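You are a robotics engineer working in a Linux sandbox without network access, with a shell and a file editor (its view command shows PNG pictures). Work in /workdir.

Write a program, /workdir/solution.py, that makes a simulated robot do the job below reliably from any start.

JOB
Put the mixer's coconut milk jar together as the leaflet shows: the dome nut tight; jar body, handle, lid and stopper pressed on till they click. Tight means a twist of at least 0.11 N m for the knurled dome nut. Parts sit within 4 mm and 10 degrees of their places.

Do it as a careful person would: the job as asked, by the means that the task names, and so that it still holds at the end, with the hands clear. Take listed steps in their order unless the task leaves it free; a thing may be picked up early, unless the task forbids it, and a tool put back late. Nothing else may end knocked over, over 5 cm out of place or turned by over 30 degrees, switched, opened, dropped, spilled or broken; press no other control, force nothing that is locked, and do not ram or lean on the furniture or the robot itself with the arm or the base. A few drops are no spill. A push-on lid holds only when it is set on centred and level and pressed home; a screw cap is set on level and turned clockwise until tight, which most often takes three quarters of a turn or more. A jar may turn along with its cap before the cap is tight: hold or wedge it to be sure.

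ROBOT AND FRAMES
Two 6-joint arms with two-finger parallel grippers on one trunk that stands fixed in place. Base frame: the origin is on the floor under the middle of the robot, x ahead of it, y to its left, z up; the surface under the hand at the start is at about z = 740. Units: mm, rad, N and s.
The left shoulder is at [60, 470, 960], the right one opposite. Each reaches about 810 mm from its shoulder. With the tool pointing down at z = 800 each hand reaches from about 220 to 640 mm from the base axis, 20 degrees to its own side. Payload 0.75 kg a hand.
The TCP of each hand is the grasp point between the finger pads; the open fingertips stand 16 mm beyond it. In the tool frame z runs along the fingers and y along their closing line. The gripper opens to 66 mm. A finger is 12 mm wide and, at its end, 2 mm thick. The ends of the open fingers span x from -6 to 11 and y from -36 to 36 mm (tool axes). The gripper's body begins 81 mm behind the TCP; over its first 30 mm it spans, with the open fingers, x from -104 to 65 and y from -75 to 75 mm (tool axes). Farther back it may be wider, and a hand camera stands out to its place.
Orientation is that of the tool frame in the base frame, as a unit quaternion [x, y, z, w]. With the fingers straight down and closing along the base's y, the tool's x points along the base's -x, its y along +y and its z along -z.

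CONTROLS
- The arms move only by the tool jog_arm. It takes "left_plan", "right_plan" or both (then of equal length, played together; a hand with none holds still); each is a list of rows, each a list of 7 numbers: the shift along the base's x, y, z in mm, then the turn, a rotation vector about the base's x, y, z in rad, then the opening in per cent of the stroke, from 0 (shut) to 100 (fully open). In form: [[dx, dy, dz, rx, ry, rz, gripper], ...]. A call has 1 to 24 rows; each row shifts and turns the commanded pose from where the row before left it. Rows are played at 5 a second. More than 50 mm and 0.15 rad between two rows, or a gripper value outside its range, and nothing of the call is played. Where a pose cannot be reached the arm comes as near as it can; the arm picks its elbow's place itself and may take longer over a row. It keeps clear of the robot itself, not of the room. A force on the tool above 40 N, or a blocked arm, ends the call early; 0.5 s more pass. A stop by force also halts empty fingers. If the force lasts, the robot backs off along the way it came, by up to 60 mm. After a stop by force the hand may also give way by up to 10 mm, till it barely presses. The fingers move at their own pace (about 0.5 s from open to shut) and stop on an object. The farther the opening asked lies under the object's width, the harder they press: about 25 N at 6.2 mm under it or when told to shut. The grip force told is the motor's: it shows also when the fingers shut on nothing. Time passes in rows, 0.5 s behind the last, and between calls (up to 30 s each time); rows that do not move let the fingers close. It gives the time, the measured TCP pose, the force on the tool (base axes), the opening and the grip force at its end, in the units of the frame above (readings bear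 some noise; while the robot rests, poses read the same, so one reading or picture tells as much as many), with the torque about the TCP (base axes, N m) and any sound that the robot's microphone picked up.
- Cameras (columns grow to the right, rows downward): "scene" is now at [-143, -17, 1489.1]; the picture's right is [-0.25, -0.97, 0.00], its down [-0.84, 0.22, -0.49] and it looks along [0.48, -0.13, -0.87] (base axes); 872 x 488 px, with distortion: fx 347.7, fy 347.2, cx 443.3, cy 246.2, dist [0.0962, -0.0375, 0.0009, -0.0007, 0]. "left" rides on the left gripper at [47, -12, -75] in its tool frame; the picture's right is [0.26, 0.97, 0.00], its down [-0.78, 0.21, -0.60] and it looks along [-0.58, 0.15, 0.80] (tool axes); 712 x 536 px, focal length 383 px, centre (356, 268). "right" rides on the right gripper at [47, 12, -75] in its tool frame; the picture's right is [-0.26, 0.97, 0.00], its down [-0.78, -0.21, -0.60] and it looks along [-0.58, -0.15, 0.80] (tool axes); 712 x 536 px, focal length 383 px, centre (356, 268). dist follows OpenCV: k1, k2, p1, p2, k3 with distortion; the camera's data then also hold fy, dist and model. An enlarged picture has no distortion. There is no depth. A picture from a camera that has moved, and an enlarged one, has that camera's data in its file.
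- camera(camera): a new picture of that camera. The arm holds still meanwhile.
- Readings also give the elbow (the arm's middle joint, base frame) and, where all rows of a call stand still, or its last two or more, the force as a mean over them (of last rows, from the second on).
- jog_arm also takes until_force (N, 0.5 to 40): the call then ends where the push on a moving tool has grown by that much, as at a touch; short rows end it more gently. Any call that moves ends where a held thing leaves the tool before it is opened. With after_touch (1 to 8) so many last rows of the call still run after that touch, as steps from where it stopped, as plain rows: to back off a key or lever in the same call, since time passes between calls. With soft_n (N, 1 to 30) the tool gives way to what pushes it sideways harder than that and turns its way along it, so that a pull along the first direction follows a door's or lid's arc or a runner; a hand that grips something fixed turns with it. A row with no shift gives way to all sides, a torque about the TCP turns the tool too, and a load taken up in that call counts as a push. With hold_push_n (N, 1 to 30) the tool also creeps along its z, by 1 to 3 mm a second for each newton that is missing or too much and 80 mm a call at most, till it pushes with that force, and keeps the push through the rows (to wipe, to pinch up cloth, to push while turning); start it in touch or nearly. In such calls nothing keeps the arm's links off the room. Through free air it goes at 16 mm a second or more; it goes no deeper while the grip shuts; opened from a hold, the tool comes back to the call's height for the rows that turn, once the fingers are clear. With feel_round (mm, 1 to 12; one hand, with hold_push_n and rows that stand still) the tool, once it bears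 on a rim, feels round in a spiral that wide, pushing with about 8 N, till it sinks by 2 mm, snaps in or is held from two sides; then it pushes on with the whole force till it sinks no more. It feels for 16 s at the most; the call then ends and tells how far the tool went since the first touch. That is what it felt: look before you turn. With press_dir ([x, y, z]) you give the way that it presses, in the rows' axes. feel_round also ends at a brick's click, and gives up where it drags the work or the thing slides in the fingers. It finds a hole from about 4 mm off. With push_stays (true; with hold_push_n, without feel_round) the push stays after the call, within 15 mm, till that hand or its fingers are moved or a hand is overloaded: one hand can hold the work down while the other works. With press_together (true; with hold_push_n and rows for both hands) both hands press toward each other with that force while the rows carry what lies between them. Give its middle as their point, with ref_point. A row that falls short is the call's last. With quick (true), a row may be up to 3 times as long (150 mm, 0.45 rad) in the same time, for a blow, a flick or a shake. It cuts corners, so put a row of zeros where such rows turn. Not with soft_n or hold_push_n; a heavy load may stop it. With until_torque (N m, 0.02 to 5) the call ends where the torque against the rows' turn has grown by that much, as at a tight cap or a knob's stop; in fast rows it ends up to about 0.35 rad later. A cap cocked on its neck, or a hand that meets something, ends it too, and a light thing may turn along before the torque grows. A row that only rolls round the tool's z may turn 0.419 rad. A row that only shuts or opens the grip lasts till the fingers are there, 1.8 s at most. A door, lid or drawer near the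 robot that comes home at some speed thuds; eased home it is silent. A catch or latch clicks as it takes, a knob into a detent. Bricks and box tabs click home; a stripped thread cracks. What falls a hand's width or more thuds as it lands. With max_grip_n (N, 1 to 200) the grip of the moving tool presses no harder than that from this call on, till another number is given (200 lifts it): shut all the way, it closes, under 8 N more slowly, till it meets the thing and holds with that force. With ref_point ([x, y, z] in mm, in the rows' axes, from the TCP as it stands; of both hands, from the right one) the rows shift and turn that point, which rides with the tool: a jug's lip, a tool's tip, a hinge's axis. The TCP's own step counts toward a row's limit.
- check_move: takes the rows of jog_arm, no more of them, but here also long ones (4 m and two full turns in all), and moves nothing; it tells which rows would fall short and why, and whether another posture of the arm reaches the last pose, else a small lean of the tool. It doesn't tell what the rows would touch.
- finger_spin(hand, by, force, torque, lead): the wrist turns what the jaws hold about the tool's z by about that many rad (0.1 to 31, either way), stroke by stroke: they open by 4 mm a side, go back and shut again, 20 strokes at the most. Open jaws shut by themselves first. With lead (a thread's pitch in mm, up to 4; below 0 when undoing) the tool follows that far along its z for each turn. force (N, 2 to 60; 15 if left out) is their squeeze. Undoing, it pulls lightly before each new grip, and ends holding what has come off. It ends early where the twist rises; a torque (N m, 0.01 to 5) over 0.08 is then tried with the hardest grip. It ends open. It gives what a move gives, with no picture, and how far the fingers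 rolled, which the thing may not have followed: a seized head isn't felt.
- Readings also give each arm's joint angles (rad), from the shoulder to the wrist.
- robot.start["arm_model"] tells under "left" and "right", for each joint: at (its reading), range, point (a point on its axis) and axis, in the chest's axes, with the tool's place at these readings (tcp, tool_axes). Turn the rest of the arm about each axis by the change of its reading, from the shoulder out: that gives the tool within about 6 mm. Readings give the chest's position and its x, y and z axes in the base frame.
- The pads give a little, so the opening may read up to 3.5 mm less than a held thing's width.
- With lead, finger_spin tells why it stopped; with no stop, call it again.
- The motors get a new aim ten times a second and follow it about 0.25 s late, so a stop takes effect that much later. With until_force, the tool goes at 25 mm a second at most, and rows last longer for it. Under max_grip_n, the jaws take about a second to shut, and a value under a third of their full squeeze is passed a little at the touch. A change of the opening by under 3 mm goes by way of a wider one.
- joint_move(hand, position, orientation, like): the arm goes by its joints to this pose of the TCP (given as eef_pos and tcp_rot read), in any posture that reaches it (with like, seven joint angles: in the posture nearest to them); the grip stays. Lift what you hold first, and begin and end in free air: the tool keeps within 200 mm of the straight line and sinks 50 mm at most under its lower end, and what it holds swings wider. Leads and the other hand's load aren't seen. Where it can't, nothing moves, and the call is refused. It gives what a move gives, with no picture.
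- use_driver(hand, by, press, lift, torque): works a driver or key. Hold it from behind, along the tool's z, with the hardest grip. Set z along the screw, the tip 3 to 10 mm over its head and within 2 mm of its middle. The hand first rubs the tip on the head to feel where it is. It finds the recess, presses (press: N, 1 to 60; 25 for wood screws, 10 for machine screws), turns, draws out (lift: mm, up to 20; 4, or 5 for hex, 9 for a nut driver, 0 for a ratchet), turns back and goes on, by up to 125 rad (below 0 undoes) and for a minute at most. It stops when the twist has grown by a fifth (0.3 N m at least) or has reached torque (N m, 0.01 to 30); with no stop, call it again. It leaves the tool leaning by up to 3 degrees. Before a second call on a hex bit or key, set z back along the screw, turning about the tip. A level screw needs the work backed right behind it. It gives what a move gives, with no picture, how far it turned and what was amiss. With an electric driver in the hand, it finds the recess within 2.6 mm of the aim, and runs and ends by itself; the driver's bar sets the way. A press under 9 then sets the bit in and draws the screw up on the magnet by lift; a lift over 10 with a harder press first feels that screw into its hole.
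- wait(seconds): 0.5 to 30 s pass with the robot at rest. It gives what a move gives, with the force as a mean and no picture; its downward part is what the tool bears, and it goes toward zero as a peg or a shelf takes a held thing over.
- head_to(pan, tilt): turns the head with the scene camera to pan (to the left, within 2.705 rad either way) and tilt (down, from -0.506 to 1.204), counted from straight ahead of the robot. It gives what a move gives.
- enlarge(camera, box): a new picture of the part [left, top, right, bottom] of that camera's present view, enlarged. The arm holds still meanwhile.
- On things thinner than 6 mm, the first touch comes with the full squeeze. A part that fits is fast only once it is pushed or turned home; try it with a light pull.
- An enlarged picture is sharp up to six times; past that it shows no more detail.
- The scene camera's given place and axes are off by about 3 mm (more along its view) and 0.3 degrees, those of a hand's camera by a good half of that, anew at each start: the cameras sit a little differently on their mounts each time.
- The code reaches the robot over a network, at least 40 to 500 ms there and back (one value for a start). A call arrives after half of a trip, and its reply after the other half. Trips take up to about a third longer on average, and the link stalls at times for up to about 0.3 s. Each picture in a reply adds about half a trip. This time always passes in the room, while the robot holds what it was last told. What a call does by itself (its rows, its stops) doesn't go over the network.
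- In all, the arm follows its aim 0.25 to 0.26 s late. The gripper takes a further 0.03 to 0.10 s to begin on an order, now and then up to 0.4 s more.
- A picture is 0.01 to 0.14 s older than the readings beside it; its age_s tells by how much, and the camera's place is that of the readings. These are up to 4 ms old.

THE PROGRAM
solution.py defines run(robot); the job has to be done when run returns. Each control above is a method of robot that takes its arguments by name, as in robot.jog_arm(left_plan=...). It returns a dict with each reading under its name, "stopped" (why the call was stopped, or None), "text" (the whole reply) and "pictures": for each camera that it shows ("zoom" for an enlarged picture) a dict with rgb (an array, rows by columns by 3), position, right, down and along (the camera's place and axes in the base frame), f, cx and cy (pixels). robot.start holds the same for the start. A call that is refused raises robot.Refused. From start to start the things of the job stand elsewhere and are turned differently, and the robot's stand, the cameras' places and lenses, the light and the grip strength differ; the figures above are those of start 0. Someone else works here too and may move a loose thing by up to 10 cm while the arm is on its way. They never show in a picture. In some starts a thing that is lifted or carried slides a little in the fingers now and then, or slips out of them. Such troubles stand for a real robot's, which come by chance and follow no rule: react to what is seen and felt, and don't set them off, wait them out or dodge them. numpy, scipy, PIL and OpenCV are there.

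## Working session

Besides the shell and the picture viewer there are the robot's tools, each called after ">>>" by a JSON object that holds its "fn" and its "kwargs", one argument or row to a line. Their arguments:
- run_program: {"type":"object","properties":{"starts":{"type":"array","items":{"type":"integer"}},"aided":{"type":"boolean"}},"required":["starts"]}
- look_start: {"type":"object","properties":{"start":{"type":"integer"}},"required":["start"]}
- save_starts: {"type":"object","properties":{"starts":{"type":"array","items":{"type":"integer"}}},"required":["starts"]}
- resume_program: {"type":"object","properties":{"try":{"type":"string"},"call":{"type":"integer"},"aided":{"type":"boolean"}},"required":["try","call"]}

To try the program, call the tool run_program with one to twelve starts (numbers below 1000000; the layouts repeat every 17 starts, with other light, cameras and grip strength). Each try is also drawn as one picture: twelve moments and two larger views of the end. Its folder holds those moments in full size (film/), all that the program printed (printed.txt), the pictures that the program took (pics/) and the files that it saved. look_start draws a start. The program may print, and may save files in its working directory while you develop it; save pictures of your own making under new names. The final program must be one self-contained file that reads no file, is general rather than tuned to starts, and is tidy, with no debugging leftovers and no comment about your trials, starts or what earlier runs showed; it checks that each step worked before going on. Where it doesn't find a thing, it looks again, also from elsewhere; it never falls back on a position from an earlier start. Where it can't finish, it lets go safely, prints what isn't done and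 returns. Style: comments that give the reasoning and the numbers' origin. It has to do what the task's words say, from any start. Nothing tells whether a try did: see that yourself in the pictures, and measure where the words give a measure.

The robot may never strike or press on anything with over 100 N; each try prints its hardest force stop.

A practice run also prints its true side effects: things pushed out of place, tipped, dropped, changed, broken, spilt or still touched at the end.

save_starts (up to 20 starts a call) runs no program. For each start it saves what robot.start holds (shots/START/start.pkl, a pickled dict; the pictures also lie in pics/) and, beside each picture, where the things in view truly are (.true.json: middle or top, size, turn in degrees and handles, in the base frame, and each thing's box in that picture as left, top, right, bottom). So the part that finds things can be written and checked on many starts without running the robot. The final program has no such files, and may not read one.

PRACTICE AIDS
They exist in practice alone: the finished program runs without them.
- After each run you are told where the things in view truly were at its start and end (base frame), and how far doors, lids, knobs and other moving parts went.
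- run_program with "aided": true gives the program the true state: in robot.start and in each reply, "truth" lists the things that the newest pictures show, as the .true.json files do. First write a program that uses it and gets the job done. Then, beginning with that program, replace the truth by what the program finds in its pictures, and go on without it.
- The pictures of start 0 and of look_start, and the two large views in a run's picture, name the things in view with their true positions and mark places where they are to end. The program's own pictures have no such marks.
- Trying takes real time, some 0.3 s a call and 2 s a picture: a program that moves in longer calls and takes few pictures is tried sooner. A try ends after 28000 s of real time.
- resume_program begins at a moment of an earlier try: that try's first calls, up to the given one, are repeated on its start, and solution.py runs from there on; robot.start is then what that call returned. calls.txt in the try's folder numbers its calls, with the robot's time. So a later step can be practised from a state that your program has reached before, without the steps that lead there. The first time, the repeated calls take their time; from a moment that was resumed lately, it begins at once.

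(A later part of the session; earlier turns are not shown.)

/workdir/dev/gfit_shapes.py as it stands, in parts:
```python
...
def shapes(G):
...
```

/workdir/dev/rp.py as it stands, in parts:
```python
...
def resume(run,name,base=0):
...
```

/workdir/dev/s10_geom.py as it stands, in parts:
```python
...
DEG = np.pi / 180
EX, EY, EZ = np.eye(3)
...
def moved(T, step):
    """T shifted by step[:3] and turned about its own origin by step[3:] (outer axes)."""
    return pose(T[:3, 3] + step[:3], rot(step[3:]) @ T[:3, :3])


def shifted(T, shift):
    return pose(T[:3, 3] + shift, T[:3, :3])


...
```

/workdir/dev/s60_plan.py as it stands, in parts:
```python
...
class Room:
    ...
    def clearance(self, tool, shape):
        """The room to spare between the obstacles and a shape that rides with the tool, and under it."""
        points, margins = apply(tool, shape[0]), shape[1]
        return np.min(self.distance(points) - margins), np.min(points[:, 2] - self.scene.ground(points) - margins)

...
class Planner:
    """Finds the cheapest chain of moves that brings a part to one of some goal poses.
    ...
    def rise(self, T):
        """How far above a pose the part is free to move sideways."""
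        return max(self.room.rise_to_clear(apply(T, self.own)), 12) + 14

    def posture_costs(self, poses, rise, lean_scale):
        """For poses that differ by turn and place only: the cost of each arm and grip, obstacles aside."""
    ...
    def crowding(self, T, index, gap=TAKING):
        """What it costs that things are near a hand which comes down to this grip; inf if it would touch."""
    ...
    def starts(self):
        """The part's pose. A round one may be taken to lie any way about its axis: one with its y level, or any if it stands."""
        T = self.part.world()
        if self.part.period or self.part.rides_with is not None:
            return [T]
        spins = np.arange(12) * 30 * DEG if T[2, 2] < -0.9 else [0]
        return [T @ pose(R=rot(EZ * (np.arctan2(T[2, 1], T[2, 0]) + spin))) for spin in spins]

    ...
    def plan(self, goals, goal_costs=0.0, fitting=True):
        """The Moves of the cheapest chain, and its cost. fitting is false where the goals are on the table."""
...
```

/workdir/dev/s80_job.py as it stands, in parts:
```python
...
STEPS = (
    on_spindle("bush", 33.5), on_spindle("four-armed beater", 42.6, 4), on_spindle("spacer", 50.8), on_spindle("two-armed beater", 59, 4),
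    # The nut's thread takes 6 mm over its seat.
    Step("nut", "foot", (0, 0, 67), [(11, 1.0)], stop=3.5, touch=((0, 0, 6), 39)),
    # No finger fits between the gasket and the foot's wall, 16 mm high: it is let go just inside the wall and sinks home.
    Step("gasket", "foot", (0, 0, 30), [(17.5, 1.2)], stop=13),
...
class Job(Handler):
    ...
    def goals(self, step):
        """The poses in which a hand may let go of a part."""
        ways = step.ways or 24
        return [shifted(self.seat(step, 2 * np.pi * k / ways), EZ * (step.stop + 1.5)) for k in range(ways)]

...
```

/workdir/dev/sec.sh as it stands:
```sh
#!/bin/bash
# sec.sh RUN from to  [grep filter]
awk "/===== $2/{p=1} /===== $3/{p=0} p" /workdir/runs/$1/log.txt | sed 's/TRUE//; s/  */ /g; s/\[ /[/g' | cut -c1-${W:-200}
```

```bash
cd /workdir; cat > /tmp/t.py <<'E'
exec(open('/workdir/dev/rp.py').read())
H=resume('050_start53','in_gask')
st=STEPS[5]; g=H.scene['gasket']; arm=[a for a in H.arms if a.hold][0]; arm.hold=None
seat=H.seat(st); g.rides_with=None
g.pose=moved(seat,np.array([2.6,-0.5,8.4,-2.2*DEG,-10.4*DEG,0]))
P=Planner(H.scene,H.arms,g); T=P.starts()[0]; print(T, P.rise(T))
c=P.posture_costs(T[None],P.rise(T),26*DEG)[0]
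idx=np.flatnonzero(np.isfinite(c).any(0)&(np.arange(c.shape[1])%(22*24)<44)|np.isfinite(c).any(0)&(np.arange(c.shape[1])>=22*23))
for i in idx:
    tool=T@P.grips.poses[i]
    print(i,c[:,i],P.crowding(T,i),np.round(P.room.clearance(tool,P.shapes[25]),1),np.round(P.room.clearance(tool,P.shapes[15]),1),np.round(P.room.clearance(shifted(tool,EZ*22),P.shapes[7]),1),P.grips.fitting_costs[i])
try: print(P.plan(H.goals(st)))
except Setback as e: print(e)
E
OMP_NUM_THREADS=1 python3 /tmp/t.py 2>&1 | head -70
```

```text
[[  0.96   0.21  -0.18 309.48]
 [ -0.2    0.98   0.04 -84.15]
 [  0.18   0.     0.98 778.7 ]
 [  0.     0.     0.     1.  ]] 46.99914488244326
0 [ inf 4.33] inf [-0.5 42.9] [-1.2 43.8] [10.  66.6] inf
1 [ inf 3.06] inf [-1.4 43.3] [-1.2 44.2] [11.9 67. ] inf
2 [inf 1.7] inf [-1.4 43.9] [-2.5 44.8] [13.2 67.6] inf
3 [ inf 0.85] inf [-2.4 44.7] [-2.3 45.6] [13.1 68.3] inf
4 [inf 2.7] inf [-2.8 45.6] [-2.5 46.5] [13.  69.2] 0.0
6 [0.65  inf] inf [-2.6 45.7] [-1.6 46.6] [13.1 69.4] 0.0
7 [2.04  inf] inf [-1.8 45. ] [-2.  45.9] [13.4 68.7] inf
14 [3.45  inf] inf [-1.8 44.7] [-1.9 45.6] [13.3 68.3] inf
15 [2.39  inf] inf [-2.4 45.6] [-2.5 46.5] [13.  69.2] 0.0
16 [2.09  inf] inf [-2.8 46.5] [-2.4 47.5] [13.  70.2] 0.0
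17 [2.24 4.  ] inf [-2.5 45.7] [-1.6 46.6] [13.1 69.4] 0.0
18 [2.53 2.64] inf [-1.8 45. ] [-2.  45.9] [13.3 68.7] inf
19 [3.05 2.97] inf [-1.5 44.4] [-2.3 45.3] [13.  68.1] inf
20 [ inf 3.83] inf [-3.  38.6] [-3.  38.6] [ 7.  60.6] inf
21 [ inf 4.56] inf [-6.6  9.6] [-6.6  9.6] [-6.3 31.6] inf
24 [1.99 2.59] inf [-1.6 43.5] [-1.7 44.4] [10.9 67.2] inf
25 [1.07 0.98] inf [-1.9 44.3] [-2.1 45.1] [11.8 67.9] inf
26 [0.54 1.11] inf [-2.3 45.1] [-2.6 46. ] [12.4 68.7] 0.0
27 [0.31  inf] inf [-2.5 46.1] [-2.4 47. ] [13.  69.7] 0.0
28 [0.44  inf] inf [-2.2 45.8] [-2.  46.6] [13.1 69.4] 0.0
29 [1.33  inf] inf [-1.7 45. ] [-2.  45.9] [13.3 68.6] inf
31 [3.28  inf] inf [-1.9 43.9] [ 0.6 44.8] [14.1 67.5] inf
32 [3.78  inf] inf [ 1.7 17.6] [ 1.7 17.6] [14.5 39.6] inf
33 [4.09  inf] 3.9278978174081463 [ 0.1 42.8] [ 0.9 43.7] [14.6 66.4] inf
34 [3.96  inf] inf [-1.1 43.3] [-0.8 44.2] [14.  66.9] inf
35 [3.86  inf] inf [-1.2 43.9] [-1.6 44.8] [13.6 67.5] inf
36 [3.12  inf] inf [-1.5 44.7] [-2.6 45.6] [13.3 68.3] inf
37 [2.23  inf] inf [-2.4 45.6] [-1.9 46.5] [13.  69.2] 0.0
38 [2.1 inf] inf [-2.8 46.1] [-2. 47.] [12.9 69.7] 0.0
39 [2.32 2.81] inf [-2.2 45.3] [-2.  46.2] [12.5 68.9] 0.0
40 [2.84 3.08] inf [-2.1 44.6] [-1.6 45.5] [11.8 68.2] inf
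41 [3.52 4.26] inf [-1.2 44.1] [-1.4 45. ] [10.8 67.7] inf
506 [ inf 3.49] inf [-0.8 42.8] [-1.4 43.7] [12.7 66.4] inf
507 [ inf 2.23] inf [-1.7 43.3] [-1.  44.2] [14.1 66.9] inf
508 [ inf 1.44] inf [-1.4 43.9] [-1.7 44.8] [13.6 67.5] inf
509 [ inf 2.02] inf [-1.8 44.7] [-2.1 45.6] [13.2 68.3] inf
521 [2.4 inf] inf [-1.8 45.1] [-2.2 46. ] [13.1 68.7] 0.0
522 [1.94  inf] inf [-2.1 46.1] [-1.6 47. ] [13.1 69.7] 0.0
523 [2.01  inf] inf [-2.3 45.8] [-1.9 46.6] [13.2 69.4] 0.0
524 [2.22 3.37] inf [-2.1 45. ] [-2.3 45.9] [13.4 68.6] inf
525 [2.61 2.58] inf [-1.9 44.4] [-1.7 45.3] [13.6 68. ] inf
526 [ inf 3.12] inf [-2.2 43.9] [-1.6 44.8] [14.1 67.5] inf
527 [ inf 3.74] inf [-1.7 17.6] [-1.8 17.6] [12.  39.6] inf
no hand has a way to bring the gasket to its place
```

```bash
cd /workdir; W=230 dev/sec.sh 050_start52 stopper XXX | head -24; for s in 51 53 54 55 56 63 64 65 66 67 78; do grep -h "PLAN stopper\|PLAN nut" runs/050_start$s/log.txt | sed "s/^/$s /"; done
```

```text
===== stopper #665 t1012
[cp stop call 665]
 L155 #667 r 0.9mm 0.2d | stoppe 0.63/68 0.7mm 1.2d 
 INSPECT L156 #670 8s stopper [483. -479. 755.] y-90 t119 -> [483. -479. 755.] y-90 t118 ['0.62 t118', '0.62 t118', '0.29 t61', '0.27 t170'] topper [479, -481, 755] y144.0 t119
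 PLAN stopper 22.9s cost 20.2 (r 639 38>28 [291. 121.][0.8 0. 0.6]) (l 645 32>20 [371. -30.])
 L157 #674 r 0.2mm 0.1d | stoppe 0.64/418 0.9mm 0.6d 
 L158 #676 r 0.1mm 0.0d | stoppe 0.70/107 0.5mm 0.7d 
 L159 #679 r 0.1mm 0.0d | stoppe 0.76/139 0.4mm 0.1d 
 L160 #684 r 0.4mm 0.0d | stoppe 0.50/456 0.3mm 0.7d 
 TOOK w18.2 q [-0.35 0.7 1.67 0.72 1.18 0.73] inhand [-0.5 -0.1 0.8 0.5 -1.3 -0.2] [482. -479. 781.] y-90 t118 topper [479, -481, 782] y144.0 t119
 L161 #688 r 1.6mm 0.2d | stoppe 0.63/478 1.2mm 2.0d 
 #693 heard: thud []
 L162 #697 l 0.6mm 0.1d | stoppe 0.04/62 0.6mm 1.0d 
 INSPECT L163 #700 0s stopper [292. 136. 771.] y-120 t52 -> NONE ['0.03 t52'] topper [93, 156, 61] y-149.0 t119
SETBACK #700 the stopper is not where it was @ ['fit_part', 'put_on', 'fetch', 'inspect']
RECOVER #700
SURVEY L164 #707 foot [370. -30. 779.] y-13 t0; stoppe NONE; small [440. -314. 753.] y-90 t0; large [428. 180. 788.] y89 t0; leafle [736. -72. 873.] y-87 t0
===== stopper #707 t1084
 L165 #709 r 0.7mm 0.3d | lid 0.90/42 0.0mm 0.1d 
 INSPECT L166 #710 1s stopper NONE -> NONE [] topper [93, 156, 61] y-149.0 t119
 L167 #712 r 0.3mm 0.1d | lid 0.96/90 0.1mm 0.2d 
 INSPECT L168 #713 0s stopper NONE -> NONE [] topper [93, 156, 61] y-149.0 t119
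 L169 #715 r 0.4mm 0.2d | lid 0.95/34 0.1mm 0.1d 
 INSPECT L170 #716 1s stopper NONE -> NONE [] topper [93, 156, 61] y-149.0 t119
51  PLAN nut 14.8s cost 7.4 (r 297 0>0 [ 344. -144.])
51  PLAN stopper 6.1s cost 7.0 (r 87 0>0 [ 344. -136.])
53  PLAN nut 4.6s cost 27.2 (r 236 0>0 [ 519. -245.][1. 0. 0.]) (r 231 50>40 [ 459. -240.][0. 0. 1.]) (r 367 0>0 [327. -72.])
53  PLAN nut 4.0s cost 20.2 (r 231 50>40 [ 459. -240.][0. 0. 1.]) (r 367 0>0 [328. -73.])
53  PLAN nut 10.4s cost 7.0 (r 367 0>0 [328. -73.])
54  PLAN nut 1.2s cost 7.0 (r 87 1>0 [ 376. -131.])
54  PLAN stopper 1.9s cost 15.0 (r 153 40>40 [ 378. -150.])
55  PLAN nut 5.3s cost 15.3 (r 544 20>20 [ 447. -192.][0. 0. 1.]) (r 507 0>0 [371. -90.])
55  PLAN nut 5.6s cost 7.0 (r 262 0>0 [371. -92.])
55  PLAN stopper 2.1s cost 15.3 (r 118 40>40 [388. -74.])
56  PLAN nut 12.6s cost 7.1 (r 647 0>0 [324. -37.])
56  PLAN stopper 4.9s cost 8.7 (r 575 20>20 [327. -48.])
63  PLAN nut 10.2s cost 7.1 (r 157 0>0 [331. -61.])
63  PLAN stopper 6.5s cost 11.9 (r 615 30>30 [326. -86.])
64  PLAN nut 14.8s cost 7.0 (r 227 0>0 [ 380. -138.])
64  PLAN stopper 6.1s cost 7.0 (r 577 0>0 [ 380. -152.])
65  PLAN nut 13.5s cost 7.0 (r 682 0>0 [ 419. -136.])
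65  PLAN stopper 12.3s cost 7.1 (r 227 0>0 [ 409. -143.])
66  PLAN nut 1.6s cost 7.0 (r 262 0>0 [ 490. -160.])
66  PLAN stopper 4.4s cost 8.6 (r 785 20>20 [ 497. -165.])
67  PLAN nut 7.1s cost 7.0 (r 227 0>0 [ 452. -119.])
67  PLAN stopper 7.0s cost 7.0 (r 297 0>0 [ 444. -133.])
78  PLAN nut 0.8s cost 7.0 (r 297 0>0 [ 370. -186.])
78  PLAN stopper 6.4s cost 8.7 (r 824 20>20 [ 362. -197.])
```

```bash
cd /workdir; W=230 dev/sec.sh 050_start54 stopper XXX | head -50
```

```text
===== stopper #756 t1180
[cp stop call 756]
 L172 #758 r 1.1mm 0.1d | stoppe 0.78/67 0.3mm 0.0d 
 INSPECT L173 #761 3s stopper [638. -66. 756.] y-0 t0 -> [638. -66. 756.] y-0 t0 ['0.72 t1', '0.72 t1', '0.35 t110', '0.34 t179'] topper [635, -64, 756] y-132.0 t0
 PLAN stopper 1.9s cost 15.0 (r 153 40>40 [378. -150.])
 L174 #764 r 0.3mm 0.4d | stoppe 0.70/348 0.5mm 0.1d 
 L175 #766 r 0.3mm 0.0d | stoppe 0.60/103 0.6mm 0.0d 
 L176 #769 r 1.5mm 0.0d | stoppe 0.42/123 2.1mm 0.0d 
 L177 #777 r 0.1mm 0.1d | stoppe 0.04/418 0.4mm 0.2d 
 RECONSIDER stopper 5.7mm 0.5d
 L178 #779 r 0.1mm 0.0d | stoppe 0.30/396 0.5mm 0.6d 
 TOOK w18.2 q [0.56 1.07 0.82 0.21 0.58 -0.21] inhand [1.8 -0.1 2.5 -0.4 0.4 -0.4] [645. -65. 787.] y71 t0 topper [642, -64, 788] y-133.0 t1
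 INSERT q [1.06 0.19 1.83 -0.76 1.02 1.63]
[cp in_stop call 780]
 L179 #782 r 0.4mm 0.3d | lid 0.92/157 0.0mm 0.2d | stoppe 0.52/356 1.1mm 0.7d off [-0.7 2.9 30.7] rot [0.4 0.6 -0. ] ar lid [375, -148, 890] y-47.0 t0 | topper [375, -145, 941] y180.0 t0
 L180 #785 r 0.1mm 0.1d | lid 0.91/241 0.0mm 0.2d | stoppe 0.51/369 0.1mm 0.3d off [0.7 1.5 17.6] rot [-0.2 -0. 0. ] ar lid [375, -148, 890] y-47.0 t0 | topper [376, -146, 928] y179.0 t1
 L181 #790 r 0.2mm 0.0d | lid 0.91/234 0.1mm 0.0d | stoppe 0.52/369 0.2mm 0.1d off [0.5 -0.3 18. ] rot [-0.6 -0. 0. ] ar lid [375, -148, 890] y-47.0 t0 | topper [376, -148, 928] y179.0 t1
 L182 #793 r 0.2mm 0.0d | lid 0.87/220 0.2mm 0.2d | stoppe 0.47/321 0.3mm 0.4d off [0.7 0.9 8.2] rot [-0.2 -0.6 -0. ] ar lid [375, -148, 890] y-47.0 t0 | topper [376, -147, 918] y179.0 t1
 L183 #796 r 0.4mm 0.1d | lid 0.93/245 0.3mm 0.2d | stoppe 0.51/372 0.1mm 0.4d off [-1. 2.8 19.5] rot [0.2 0.3 -0. ] ar lid [375, -148, 890] y-46.0 t0 | topper [375, -145, 930] y179.0 t0
 L184 #802 r 0.0mm 0.0d | lid 0.92/232 0.0mm 0.0d | stoppe 0.50/371 0.1mm 0.1d off [-0.4 0.4 19.6] rot [-0.2 0. 0. ] ar lid [375, -148, 890] y-46.0 t0 | topper [375, -147, 930] y180.0 t1
 L185 #808 r 0.1mm 0.0d | lid 0.93/226 0.1mm 0.0d | stoppe 0.51/371 0.3mm 0.3d off [-0.2 -0. 20.1] rot [-0.5 0. 0. ] ar lid [375, -148, 890] y-46.0 t0 | topper [376, -148, 931] y180.0 t1
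 L186 #811 r 0.1mm 0.0d | lid 0.87/194 0.1mm 0.1d | stoppe 0.42/272 0.9mm 1.3d off [0.7 0.3 2. ] rot [-0.2 -1.4 -0. ] ar lid [375, -148, 890] y-46.0 t0 | topper [376, -147, 913] y180.0 t1
 L187 #818 r 0.2mm 0.3d | lid 0.95/169 0.1mm 0.4d | stoppe 0.18/103 2.0mm 0.6d off [0.2 0.2 2. ] rot [-0.1 -0.6 -0. ] ar lid [375, -148, 890] y-46.0 t0 | topper [376, -148, 913] y180.0 t0
 MISFIT inf
SETBACK #818 the stopper is not in its seat @ ['fit_part']
RECOVER #818
SURVEY L188 #825 foot [378. -149. 779.] y8 t0; stoppe [379. -149. 912.] y24 t2; small [501. -343. 753.] y-95 t0; large [503. 142. 788.] y-88 t0; leafle NONE
===== stopper #825 t1261
 L189 #827 r 0.8mm 0.1d | lid 0.83/113 0.2mm 0.3d | stoppe 0.59/64 0.2mm 2.3d off [0.1 0.3 1.6] rot [1.3 0.1 0. ] ar lid [375, -148, 890] y-46.0 t0 | topper [376, -148, 913] y180.0 t0
 INSPECT L190 #830 23s foot [379. -150. 779.] y8 t0 -> [379. -150. 779.] y8 t0 ['0.76 t0', '0.71 t0', '0.62 t0', '0.51 t0'] r foot [375, -148, 779] y-172.0 t0
 L191 #833 r 1.5mm 0.5d | lid 0.85/377 0.6mm 0.3d | stoppe 0.52/338 2.5mm 0.3d off [0.3 0.2 1.7] rot [0. -0.2 -0. ] ar lid [375, -148, 890] y-46.0 t0 | topper [376, -148, 913] y180.0 t0
 MISFIT 1.7
 L192 #836 r 0.2mm 0.1d | lid 0.86/367 0.1mm 0.1d | stoppe 0.52/338 2.3mm 0.3d off [0.3 0.2 1.6] rot [-0.1 -0.2 -0. ] ar lid [375, -148, 890] y-46.0 t0 | topper [376, -148, 913] y180.0 t0
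 MISFIT 1.7
 L193 #840 r 1.7mm 0.2d | lid 0.88/268 0.2mm 0.2d | stoppe 0.39/268 0.2mm 0.1d off [0.1 0.4 1.8] rot [-0.1 0.1 0. ] ar lid [375, -148, 890] y-46.0 t0 | topper [376, -148, 913] y180.0 t0
 L194 #842 r 0.5mm 0.1d | lid 0.91/71 0.2mm 0.2d | stoppe 0.50/51 0.0mm 0.0d off [0.1 0.5 1.6] rot [-0.1 0.1 0. ] ar lid [375, -148, 890] y-46.0 t0 | topper [376, -148, 913] y180.0 t0
 #846 heard: snap []
 press 4 [-2.5 -1.2 3. ] [378.8 -146.8 943.6] w 0.2 ar lid [375, -148, 890] y-46.0 t0 | topper [375, -148, 911] y180.0 t0
 press 1 [-3.6 -2.1 2. ] [378.8 -146.7 943.6] w 0.2 ar lid [375, -148, 890] y-46.0 t0 | topper [375, -148, 911] y180.0 t0
 L195 #852 r 1.2mm 0.1d | lid 0.90/262 0.2mm 0.1d | stoppe 0.48/274 0.9mm 3.7d off [-0.6 0.9 -0.2] rot [2.7 2.4 -0. ] ar lid [375, -148, 890] y-46.0 t0 | topper [375, -148, 911] y180.0 t0
 MISFIT 1.7
 DONE ar lid [375, -148, 890] y-46.0 t0 | topper [375, -148, 911] y180.0 t0
END t1316 calls 852 cpu 529 mem 347 catches [1, 1, 1, 1]
```

```bash
cd /workdir; W=250 dev/sec.sh 050_start56 lid XXX | cut -c1-250 | grep -v "^ L1[0-9][0-9] .*[a-z] *$"; W=250 dev/sec.sh 050_start56 body handle | tail -14; cat runs/050_start56/printed.txt | tail -5
```

```text
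===== lid #580 t1084
[cp lid call 580]
 INSPECT L135 #585 5s lid [365. 340. 760.] y-0 t9 -> [365. 340. 760.] y-1 t9 ['0.92 t9', '0.92 t9', '0.62 t171', '0.31 t150'] ar lid [365, 339, 763] y-79.0 t9
 PLAN lid 6.7s cost 9.3 (l 333 7>10 [327. -48.])
 TOOK w36.9 q [0.33 0.34 2.07 0.17 0.86 -0.5 ] inhand [-0.3 -0. -0.7 0. -0.1 -0.2] [366. 340. 788.] y-91 t9 ar lid [366, 339, 788] y-79.0 t9
 INSERT q [1.09 0.74 0.87 0.01 1.38 -2.71]
[cp in_lid call 599]
 L140 #602 l 2.6mm 0.6d | body 0.64/116 0.1mm 0.1d | lid 0.82/580 0.2mm 0.1d off [-0.5 -0.9 23.6] rot [0.4 -0.5 -0. ] r body [324, -38, 831] y108.0 t0 | ar lid [328, -50, 913] y105.0 t1
 L141 #606 l 0.5mm 0.1d | body 0.67/112 0.0mm 0.1d | lid 0.80/582 0.0mm 0.0d off [0.3 0.1 14.4] rot [-0.1 0.4 -0. ] r body [324, -38, 831] y108.0 t0 | ar lid [328, -48, 904] y105.0 t0
 L142 #610 l 0.4mm 0.1d | body 0.68/69 0.1mm 0.1d | lid 0.79/583 0.0mm 0.0d off [-0.3 -0.6 1.9] rot [-0.1 0.1 -0. ] r body [324, -39, 831] y108.0 t0 | ar lid [328, -49, 891] y105.0 t0
 #612 heard: snap []
 L143 #617 l 0.6mm 0.1d | body 0.71/67 0.0mm 0.2d | lid 0.92/622 2.0mm 0.1d off [-0.5 -0.4 1.9] rot [-0.1 -0.1 0. ] r body [324, -39, 831] y108.0 t0 | ar lid [328, -49, 892] y105.0 t0
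 MISFIT 2.0
 DONE r body [324, -39, 831] y108.0 t0 | ar lid [328, -49, 892] y105.0 t0
===== stopper #617 t1143
[cp stop call 617]
 INSPECT L145 #624 3s stopper [616. -177. 756.] y-0 t0 -> [616. -177. 756.] y-0 t0 ['0.73 t1', '0.73 t1', '0.32 t177', '0.32 t121'] topper [617, -176, 756] y-172.0 t0
 PLAN stopper 4.9s cost 8.7 (r 575 20>20 [327. -48.])
 TOOK w17.7 q [0.47 0.95 0.94 0.05 0.89 -0.07] inhand [-1.4 0.2 0.2 -0.4 -1.2 0.4] [620. -174. 783.] y-119 t1 topper [621, -174, 785] y-173.0 t1
 INSERT q [0.99 0.3 1.54 0.06 0.97 -0.13]
[cp in_stop call 637]
 L150 #639 r 1.1mm 0.2d | lid 0.88/262 0.2mm 0.2d | stoppe 0.61/238 0.2mm 0.7d off [-1.5 3.1 30.6] rot [1. -0.4 -0. ] ar lid [328, -49, 892] y105.0 t0 | topper [326, -46, 943] y-140.0 t0
 L151 #642 r 0.3mm 0.1d | lid 0.80/198 0.1mm 0.8d | stoppe 0.63/244 0.0mm 0.0d off [-1.3 -1.1 15.1] rot [-0.2 0.1 -0. ] ar lid [328, -49, 892] y105.0 t0 | topper [326, -50, 927] y-140.0 t1
 L152 #648 r 0.2mm 0.0d | lid 0.78/199 0.1mm 0.2d | stoppe 0.62/242 0.1mm 0.3d off [-0.5 -1. 14.3] rot [-0. 0.2 -0. ] ar lid [328, -49, 892] y105.0 t0 | topper [327, -50, 926] y-140.0 t1
 L153 #651 r 0.1mm 0.0d | lid 0.80/225 0.1mm 0.0d | stoppe 0.62/237 0.0mm 0.0d off [0.2 0.2 15. ] rot [0.3 0. -0. ] ar lid [328, -49, 892] y105.0 t0 | topper [328, -49, 927] y-140.0 t1
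 L154 #654 r 0.0mm 0.0d | lid 0.75/163 0.1mm 0.5d | stoppe 0.59/225 0.0mm 0.2d off [0.1 -0.4 3.2] rot [0.2 -0.2 -0. ] ar lid [328, -49, 892] y105.0 t0 | topper [328, -49, 915] y-140.0 t1
 L155 #662 r 0.4mm 0.2d | lid 0.87/302 0.2mm 0.1d | stoppe 0.40/251 1.7mm 0.3d off [-0.2 0.3 1.5] rot [0.2 -0.2 -0. ] ar lid [328, -49, 892] y105.0 t0 | topper [327, -49, 914] y-142.0 t0
 MISFIT 1.8
 L156 #666 r 0.8mm 0.3d | lid 0.94/263 0.2mm 0.2d | stoppe 0.38/266 0.2mm 0.2d off [-0.1 0.3 1.6] rot [-0. -0.2 0. ] ar lid [328, -49, 892] y105.0 t0 | topper [327, -49, 914] y-142.0 t0
 L157 #668 r 0.2mm 0.1d | lid 0.95/72 0.1mm 0.0d | stoppe 0.46/49 0.1mm 0.0d off [-0.2 0.4 1.6] rot [-0.1 -0.2 0. ] ar lid [328, -49, 892] y105.0 t0 | topper [327, -49, 914] y-142.0 t0
 #671 heard: snap []
 press 4 [2.8 6.2 11. ] [327.3 -45.9 946. ] w 0.0 ar lid [328, -49, 892] y105.0 t0 | topper [328, -49, 913] y-142.0 t0
 press 1 [-2.8 -4.4 4.1] [327.2 -46. 946. ] w 0.0 ar lid [328, -49, 892] y105.0 t0 | topper [328, -49, 913] y-142.0 t0
 L158 #677 r 0.6mm 0.1d | lid 0.93/272 0.1mm 0.1d | stoppe 0.40/280 0.9mm 1.2d off [0.4 0.4 0.3] rot [0.8 -0.8 -0. ] ar lid [328, -49, 892] y105.0 t0 | topper [328, -49, 913] y-142.0 t0
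 MISFIT 0.8
 DONE ar lid [328, -49, 892] y105.0 t0 | topper [328, -49, 913] y-142.0 t0
END t1232 calls 677 cpu 445 mem 336 catches [1, 1, 1, 1]
 L110 #462 l 3.6mm 0.6d | foot 0.91/112 0.5mm 0.2d | body 0.54/491 3.4mm 1.3d off [-2.5 -1.9 96.6] rot [0.3 0. -1.2] r foot [328, -48, 779] y18.0 t0 | r body [324, -42, 923] y108.0 t1
 L111 #467 l 0.5mm 0.2d | foot 0.91/136 0.5mm 0.1d | body 0.81/487 3.0mm 0.5d off [2.4 -1.3 92. ] rot [-0.4 -0. 0.4] r foot [328, -48, 779] y18.0 t0 | r body [326, -40, 922] y109.0 t0
 L112 #473 l 0.4mm 0.1d | foot 0.90/133 0.3mm 0.1d | body 0.83/479 0.4mm 0.1d off [0. -0.8 90.9] rot [0. -0. -0.1] r foot [328, -48, 779] y18.0 t0 | r body [324, -40, 922] y108.0 t0
 L113 #477 l 0.1mm 0.1d | foot 0.90/149 0.2mm 0.0d | body 0.84/485 0.3mm 0.1d off [-1.1 0.1 84.1] rot [-0.1 -0.1 -0.2] r foot [328, -48, 779] y18.0 t0 | r body [323, -39, 915] y108.0 t0
 L114 #481 l 0.8mm 0.1d | foot 0.93/185 0.4mm 0.2d | body 0.83/439 0.6mm 0.2d off [-1.6 -0.1 15.3] rot [-0.2 0.2 -0.3] r foot [328, -48, 779] y18.0 t0 | r body [323, -38, 845] y108.0 t0
 L115 #488 l 0.6mm 0.1d | foot 0.90/187 0.4mm 0.0d | body 0.79/441 0.1mm 0.1d off [0.2 -1.1 17.7] rot [-0.1 -0. 0. ] r foot [328, -48, 779] y18.0 t0 | r body [324, -39, 848] y109.0 t1
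 L116 #492 l 0.2mm 0.1d | foot 0.90/181 0.3mm 0.0d | body 0.80/442 0.1mm 0.0d off [-0. 0.4 17.8] rot [0.1 -0.1 -0. ] r foot [328, -48, 779] y18.0 t0 | r body [324, -38, 848] y108.0 t1
 L117 #496 l 0.2mm 0.0d | foot 0.77/162 0.1mm 0.0d | body 0.84/403 0.5mm 0.3d off [-0.4 -0.8 1.8] rot [-0.2 0.1 -0.1] r foot [328, -48, 779] y18.0 t0 | r body [324, -39, 832] y108.0 t0
 #497 heard: snap [array([2.4, -0.1, 5. ])]
 press 4 [2.4 -0.1 5. ] [338.1 7.6 888.8] w 3.1 r foot [327, -48, 779] y18.0 t0 | r body [324, -38, 831] y108.0 t0
 press 1 [2.6 -2.3 4.6] [338.2 7.6 888.7] w 3.1 r foot [327, -48, 779] y18.0 t0 | r body [324, -38, 831] y108.0 t0
 L118 #505 l 1.1mm 0.1d | foot 0.78/176 0.5mm 0.0d | body 0.74/478 0.5mm 0.5d off [0.1 -0.5 0.1] rot [-0.5 0.1 0.1] r foot [327, -48, 779] y18.0 t0 | r body [324, -38, 831] y108.0 t0
 MISFIT 0.5
 DONE r foot [327, -48, 779] y18.0 t0 | r body [324, -38, 831] y108.0 t0
bush four spac two- nut gask slee body hand lid stop The jar is put together.
```

```bash
cd /workdir; for s in 55 64 66 67 78; do echo == $s; grep -B3 -A1 SETBACK runs/050_start$s/log.txt | sed 's/TRUE//; s/  */ /g; s/\[ /[/g' | cut -c1-210; grep -A4 SETBACK runs/050_start$s/log.txt | grep -A2 ===== | grep INSPECT | cut -c1-200; done
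```

```text
== 55
 roll {'force': np.int64(12)} twist 0.123 z 822.9 w 21.9 [1.1 1.6 11.5]
 roll {} twist 0.161 z 836.1 w 39.3 [1.7 0.6 -1. ]
 L81 #349 r 0.4mm 0.1d | foot 0.07/230 15.7mm 2.4d | nut 0.13/45 0.1mm 0.0d off [0.3 -0. 2.2] rot [0. 0.6 -0. ] r foot [384, -65, 779] y-56.0 t0 | me nut [384, -65, 817] y169.0 t0
SETBACK #349 the foot is not where it was @ ['fit_part', 'tighten', 'expect']
RECOVER #349
== 64
 PLAN sleeve 21.4s cost 7.0 (r 285 0>0 [380. -152.])
 L92 #408 r 1.0mm 0.3d | foot 0.73/108 0.6mm 0.3d | sleeve 0.85/568 0.2mm 0.2d 
 L93 #410 r 0.7mm 0.2d | foot 0.76/81 1.1mm 0.2d | sleeve 0.03/239 0.3mm 0.0d 
SETBACK #410 the sleeve is not where it was @ ['fit_part', 'put_on', 'fetch', 'take', 'expect']
RECOVER #410
== 66
 PLAN sleeve 28.3s cost 18.2 (l 466 10>20 [460. -60.][0. 0. 1.]) (r 27 0>0 [493. -167.])
 L92 #381 l 2.6mm 0.8d | sleeve 0.71/624 6.6mm 1.8d 
 L93 #383 l 1.6mm 0.4d | sleeve 0.21/231 2.7mm 0.7d 
SETBACK #383 the sleeve is not where it was @ ['fit_part', 'put_on', 'fetch', 'take', 'expect']
RECOVER #383
--
 PLAN sleeve 11.3s cost 15.5 (r 360 30>30 [493. -166.])
 L104 #431 r 2.8mm 0.5d | sleeve 0.75/462 1.7mm 0.2d 
 L105 #433 r 0.7mm 0.1d | sleeve 0.06/155 0.6mm 0.0d 
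SETBACK #433 the sleeve is not where it was @ ['fit_part', 'put_on', 'fetch', 'take', 'expect']
RECOVER #433
== 67
 PLAN gasket 14.7s cost 10.1 (r 335 8>0 [444. -124.])
 L81 #360 r 0.3mm 0.2d | foot 0.85/40 0.1mm 0.3d | gasket 0.92/425 0.8mm 1.1d 
 L82 #362 r 0.3mm 0.1d | foot 0.83/88 0.6mm 0.2d | gasket 0.07/183 1.6mm 0.3d 
SETBACK #362 the gasket is not where it was @ ['fit_part', 'put_on', 'fetch', 'take', 'expect']
RECOVER #362
== 78
 L156 #693 l 0.1mm 0.2d | lid 0.80/570 0.4mm 0.1d 
 TOOK w36.9 q [0.96 0.76 1.47 -0.72 1.24 -0.71] inhand [0. -0.4 -0.9 0.8 -0. 0.2] [425. 183. 788.] y-89 t11 ar lid [427, 186, 789] y34.0 t11
 #694 STOP stopped in row 8 (left hand): the held thing left the tool; the commanded pose is now the measured one
SETBACK #695 the left arm was stopped: stopped in row 8 (left hand): the held thing left the tool; the commanded pose is now the measured one @ ['fit_part', 'put_on', 'fetch', 'carry', 'travel', 'follow', 'play
RECOVER #695
```

```bash
cd /workdir; W=210 dev/sec.sh 050_start55 nut gasket | tail -42; W=210 dev/sec.sh 050_start66 sleeve body | head -36
```

```text
 roll {'force': 3} twist 0.113 z 829.7 w 22.6 [-1.4 -0.4 5.1]
 roll {} twist 0.099 z 831.7 w 39.4 [0.6 1.8 -1.4]
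 L74 #282 r 1.4mm 0.3d | foot 0.74/205 1.2mm 0.4d | nut 0.82/69 0.1mm 0.0d off [-0. -0.1 4.9] rot [0.1 0. 0. ] r foot [367, -87, 779] y90.0 t0 | me nut [367, -87, 822] y-176.0 t0
 roll {'force': 3} twist 0.090 z 830.9 w 22.7 [-0.7 0.5 4.5]
 roll {} twist 0.099 z 832.2 w 38.7 [1.1 1.7 -0.7]
 L75 #293 r 0.7mm 0.2d | foot 0.77/205 1.9mm 0.5d | nut 0.84/69 0.3mm 0.0d off [0. -0.1 4.6] rot [0.1 0.1 -0. ] r foot [367, -88, 779] y90.0 t0 | me nut [367, -88, 822] y-131.0 t0
 roll {'force': 3} twist 0.050 z 830.1 w 22.5 [-2.5 -3.5 4.2]
 roll {} twist 0.119 z 831.6 w 38.7 [-1.1 0. -1. ]
 L76 #301 r 0.5mm 0.2d | foot 0.79/203 2.0mm 1.7d | nut 0.81/67 0.4mm 0.0d off [0.1 -0.1 4.2] rot [0.1 0.2 -0. ] r foot [368, -90, 779] y88.0 t0 | me nut [368, -90, 821] y-85.0 t0
 roll {'force': 3} twist 0.161 z 830.0 w 23.2 [0.8 0.3 6.5]
 roll {} twist 0.129 z 831.7 w 39.3 [-0.6 -1.6 -0.1]
 L77 #311 r 0.2mm 0.3d | foot 0.80/204 1.2mm 1.4d | nut 0.77/67 0.5mm 0.0d off [0.2 -0.1 3.7] rot [0.1 0.3 -0. ] r foot [368, -91, 779] y87.0 t0 | me nut [368, -91, 820] y-38.0 t0
 roll {'force': np.int64(10)} twist 0.157 z 827.4 w 22.8 [-1.6 -2.1 8.9]
 roll {} twist 0.154 z 835.5 w 38.7 [-0.2 -0.1 -0.7]
 L78 #320 r 0.3mm 0.3d | foot 0.80/207 1.6mm 0.7d | nut 0.79/59 0.5mm 0.0d off [0.2 -0. 3.2] rot [0.1 0.4 -0. ] r foot [368, -92, 779] y86.0 t0 | me nut [368, -92, 819] y7.0 t0
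 roll {'force': np.int64(10)} twist 0.111 z 828.6 w 23.4 [1.8 2.1 11.3]
 roll {} twist 0.120 z 829.9 w 39.3 [1.8 0.7 -1.1]
 L79 #329 r 0.2mm 0.3d | foot 0.80/202 1.0mm 0.3d | nut 0.76/65 0.6mm 0.0d off [0.3 -0. 2.7] rot [0. 0.5 -0. ] r foot [368, -92, 779] y86.0 t0 | me nut [368, -92, 818] y51.0 t0
 roll {'force': np.int64(10)} twist 0.108 z 826.1 w 22.5 [-1.7 -0.9 9.2]
 roll {} twist 0.119 z 834.6 w 38.5 [1.1 1.5 -1. ]
 L80 #338 r 0.1mm 0.3d | foot 0.82/203 1.3mm 1.7d | nut 0.67/59 0.5mm 0.0d off [0.3 -0.1 2.1] rot [0. 0.6 -0. ] r foot [368, -94, 779] y84.0 t0 | me nut [368, -94, 817] y97.0 t0
 roll {'force': np.int64(12)} twist 0.123 z 822.9 w 21.9 [1.1 1.6 11.5]
 roll {} twist 0.161 z 836.1 w 39.3 [1.7 0.6 -1. ]
 L81 #349 r 0.4mm 0.1d | foot 0.07/230 15.7mm 2.4d | nut 0.13/45 0.1mm 0.0d off [0.3 -0. 2.2] rot [0. 0.6 -0. ] r foot [384, -65, 779] y-56.0 t0 | me nut [384, -65, 817] y169.0 t0
SETBACK #349 the foot is not where it was @ ['fit_part', 'tighten', 'expect']
RECOVER #349
 TURN foot 84
SURVEY L82 #359 foot [386. -67. 779.] y-147 t0; gasket [640. -481. 753.] y1 t7; sleeve [618. 218. 801.] y-0 t1; body [597. 63. 803.] y-112 t1; handle [559. -180. 752.] y77 t59; lid [462. 245. 766.] y-1 t1; stop
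===== nut #359 t584
 L83 #361 r 1.3mm 0.3d | foot 0.91/208 2.4mm 0.6d | nut 0.56/35 0.1mm 0.0d off [-0.2 -0.1 2.1] rot [0.4 -0.2 0. ] r foot [384, -65, 779] y-56.0 t0 | me nut [384, -65, 817] y169.0 t0
 INSPECT L84 #364 29s foot [388. -68. 779.] y-146 t0 -> [388. -69. 779.] y-146 t0 ['0.70 t2', '0.67 t2', '0.58 t2', '0.57 t2'] r foot [384, -65, 779] y-56.0 t0
 L85 #367 r 1.4mm 0.1d | foot 0.80/553 1.1mm 0.1d | nut 0.65/290 1.1mm 0.3d off [-0.2 -0. -1.1] rot [0.4 0.2 0. ] r foot [384, -65, 779] y-56.0 t0 | me nut [384, -65, 817] y169.0 t0
 MISFIT 1.1
 L86 #371 r 1.3mm 0.3d | foot 0.76/505 1.2mm 0.5d | nut 0.56/193 0.5mm 0.4d off [0.2 -0.3 -1.3] rot [0.3 -0.1 0. ] r foot [384, -65, 779] y-56.0 t0 | me nut [384, -65, 817] y169.0 t0
 roll {} twist 0.079 z 845.1 w 39.0 [-1. -2.6 -2.1]
 L87 #374 r 0.6mm 0.2d | foot 0.80/204 1.4mm 1.9d | nut 0.72/43 0.3mm 0.1d off [-0.1 -0.4 -1.2] rot [0.3 -0.2 -0. ] r foot [384, -65, 779] y-56.0 t0 | me nut [384, -65, 817] y169.0 t0
 roll {'force': np.int64(14)} twist 0.339 z 821.7 w 23.2 [0.3 0.3 12.5]
 L88 #386 r 0.9mm 0.5d | foot 0.67/790 0.1mm 7.1d | nut 0.68/119 0.1mm 0.0d off [-0.1 -0.3 -1.2] rot [0.2 -0.2 -0. ] r foot [385, -70, 779] y16.0 t0 | me nut [385, -70, 817] y-123.0 t0
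 TURN foot 81
 L89 #389 r 0.5mm 0.1d | foot 0.80/504 1.0mm 0.8d | nut 0.51/185 1.9mm 1.4d off [0.4 0.4 -1.8] rot [1.5 -0.3 -0. ] r foot [385, -70, 779] y16.0 t0 | me nut [385, -70, 817] y-123.0 t0
 MISFIT 1.9
 DONE r foot [385, -70, 779] y16.0 t0 | me nut [385, -70, 817] y-123.0 t0
===== sleeve #372 t552
[cp slee call 372]
 L90 #375 l 5.2mm 1.6d | foot 0.14/26 0.3mm 0.0d | sleeve 0.60/177 5.2mm 3.5d 
 INSPECT L91 #378 51s sleeve [630. 292. 798.] y2 t16 -> [630. 291. 798.] y2 t16 ['0.44 t16', '0.44 t16', '0.42 t16', '0.39 t15'] sleeve [635, 301, 795] y-180.0 t10
 PLAN sleeve 28.3s cost 18.2 (l 466 10>20 [460. -60.][0. 0. 1.]) (r 27 0>0 [493. -167.])
 L92 #381 l 2.6mm 0.8d | sleeve 0.71/624 6.6mm 1.8d 
 L93 #383 l 1.6mm 0.4d | sleeve 0.21/231 2.7mm 0.7d 
SETBACK #383 the sleeve is not where it was @ ['fit_part', 'put_on', 'fetch', 'take', 'expect']
RECOVER #383
SURVEY L94 #392 foot [493. -167. 779.] y92 t0; sleeve [640. 293. 794.] y-117 t16; body [628. 128. 804.] y79 t4; handle [426. -11. 761.] y-147 t48; lid [439. 247. 777.] y-0 t6; stoppe [402. -100. 756.] y-0 t0; s
===== sleeve #392 t598
 L95 #394 l 3.4mm 1.6d | foot 0.03/25 0.1mm 0.0d | sleeve 0.59/186 4.8mm 2.3d 
 INSPECT L96 #397 47s sleeve [634. 295. 794.] y-117 t15 -> [633. 296. 793.] y-115 t15 ['0.40 t15', '0.40 t15', '0.40 t15', '0.40 t14'] sleeve [635, 301, 795] y-180.0 t10
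 PLAN sleeve 24.9s cost 23.5 (l 494 7>20 [390. 132.][0. 0. 1.]) (r 416 30>30 [493. -167.])
 L97 #400 l 2.1mm 1.2d | foot 0.12/35 0.4mm 0.0d | sleeve 0.81/619 3.0mm 1.4d 
 L98 #402 l 1.4mm 0.1d | sleeve 0.43/232 1.9mm 1.2d 
 L99 #405 l 0.7mm 0.1d | sleeve 0.63/261 2.9mm 0.7d 
 SIGHT 17.3mm 1.6d
 L100 #413 l 4.1mm 0.2d | sleeve 0.57/540 2.0mm 1.4d 
 TOOK w3.4 q [0.27 0.79 1. -0.07 1.26 -1.98] inhand [0.4 1.6 1.1 -1.2 0.7 -0.2] [638. 299. 821.] y-117 t13 sleeve [636, 301, 823] y-179.0 t11
 SIGHT 19.3mm 0.4d
 L101 #417 l 11.3mm 2.6d | foot 1.00/9 0.9mm 0.0d | sleeve 0.68/564 1.2mm 0.6d 
 L102 #424 l 2.0mm 1.4d | foot 0.90/58 0.6mm 0.7d | sleeve 0.75/208 0.2mm 0.0d 
 INSPECT L103 #427 19s sleeve [390. 131. 801.] y-60 t0 -> [390. 132. 801.] y-61 t0 ['0.67 t1', '0.66 t0', '0.65 t1', '0.63 t2'] sleeve [387, 137, 801] y-118.0 t0
 PLAN sleeve 11.3s cost 15.5 (r 360 30>30 [493. -166.])
 L104 #431 r 2.8mm 0.5d | sleeve 0.75/462 1.7mm 0.2d 
 L105 #433 r 0.7mm 0.1d | sleeve 0.06/155 0.6mm 0.0d 
SETBACK #433 the sleeve is not where it was @ ['fit_part', 'put_on', 'fetch', 'take', 'expect']
RECOVER #433
SURVEY L106 #442 foot [494. -166. 779.] y92 t0; sleeve [464. 104. 801.] y-2 t0; body [630. 129. 805.] y75 t1; handle [426. -8. 762.] y-147 t48; lid [447. 256. 767.] y-1 t1; stoppe [402. -98. 756.] y-0 t0; small
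===== sleeve #442 t692
 L107 #444 l 3.1mm 2.0d | foot 0.90/99 1.0mm 0.7d | sleeve 0.84/208 1.7mm 0.0d 
 INSPECT L108 #447 16s sleeve [464. 106. 801.] y-2 t0 -> [463. 107. 801.] y-2 t0 ['0.73 t0', '0.73 t1', '0.70 t0', '0.68 t1'] sleeve [462, 110, 801] y-118.0 t0
 PLAN sleeve 13.9s cost 26.8 (r 597 50>50 [556. -312.][0. 0. 1.]) (r 27 0>0 [493. -165.])
 L109 #451 r 2.2mm 0.5d | sleeve 0.63/351 3.4mm 0.0d 
 L110 #453 r 1.3mm 0.5d | sleeve 0.51/155 1.1mm 0.0d 
```

```bash
cd /workdir; ls runs | tail -40 | tr '\n' ' '; echo; for f in runs/0[3-5]*/log.txt; do grep -H -B1 "STOP.*held thing left" $f | sed 's/TRUE.*//; s/  */ /g; s/the commanded.*//; s/runs.//; s/log.txt//' | cut -c1-170; done; grep -l "slid in the" runs/0[3-5]*/log.txt
```

```text
042_start19 042_start20 042_start24 042_start31 043_start17 044_start17 045_start18 045_start22 045_start23 045_start25 045_start28 046_start34 046_start35 046_start36 046_start37 046_start38 046_start39 048_start46 049_start47 049_start48 049_start49 049_start50 049_start57 049_start58 049_start59 049_start60 049_start61 049_start62 050_start51 050_start52 050_start53 050_start54 050_start55 050_start56 050_start63 050_start64 050_start65 050_start66 050_start67 050_start78 
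048_start46/- TOOK w7.3 q [0.55 0.83 0.89 0.27 1.38 1.12] inhand [ 7. 0.9 6.3 0.6 4.1 -4.5] [552. 80. 821.] y24 t4 
048_start46/: #636 STOP stopped in row 8 (left hand): the held thing left the tool; 
049_start61/-RECOVER #352
049_start61/: #353 STOP stopped in row 1 (right hand): the held thing left the tool; 
050_start53/- TOOK w6.1 q [ 0.21 0.68 1.45 -0.04 1.04 -0.02] inhand [ 1. 0.3 0.3 0.2 -0.5 1.2] [ 536. -413. 782.] y-8 t0 
050_start53/: #402 STOP stopped in row 13 (right hand): the held thing left the tool; 
--
050_start53/- TOOK w5.8 q [ 0.59 0.49 1.79 -0.03 0.87 0.05] inhand [ 0.2 0.2 -0.5 0.3 0.2 0.4] [ 427. -280. 785.] y-65 t0 
050_start53/: #433 STOP stopped in row 7 (right hand): the held thing left the tool; 
050_start78/- TOOK w36.9 q [ 0.96 0.76 1.47 -0.72 1.24 -0.71] inhand [ 0. -0.4 -0.9 0.8 -0. 0.2] [425. 183. 788.] y-89 t11 
050_start78/: #694 STOP stopped in row 8 (left hand): the held thing left the tool; 
```

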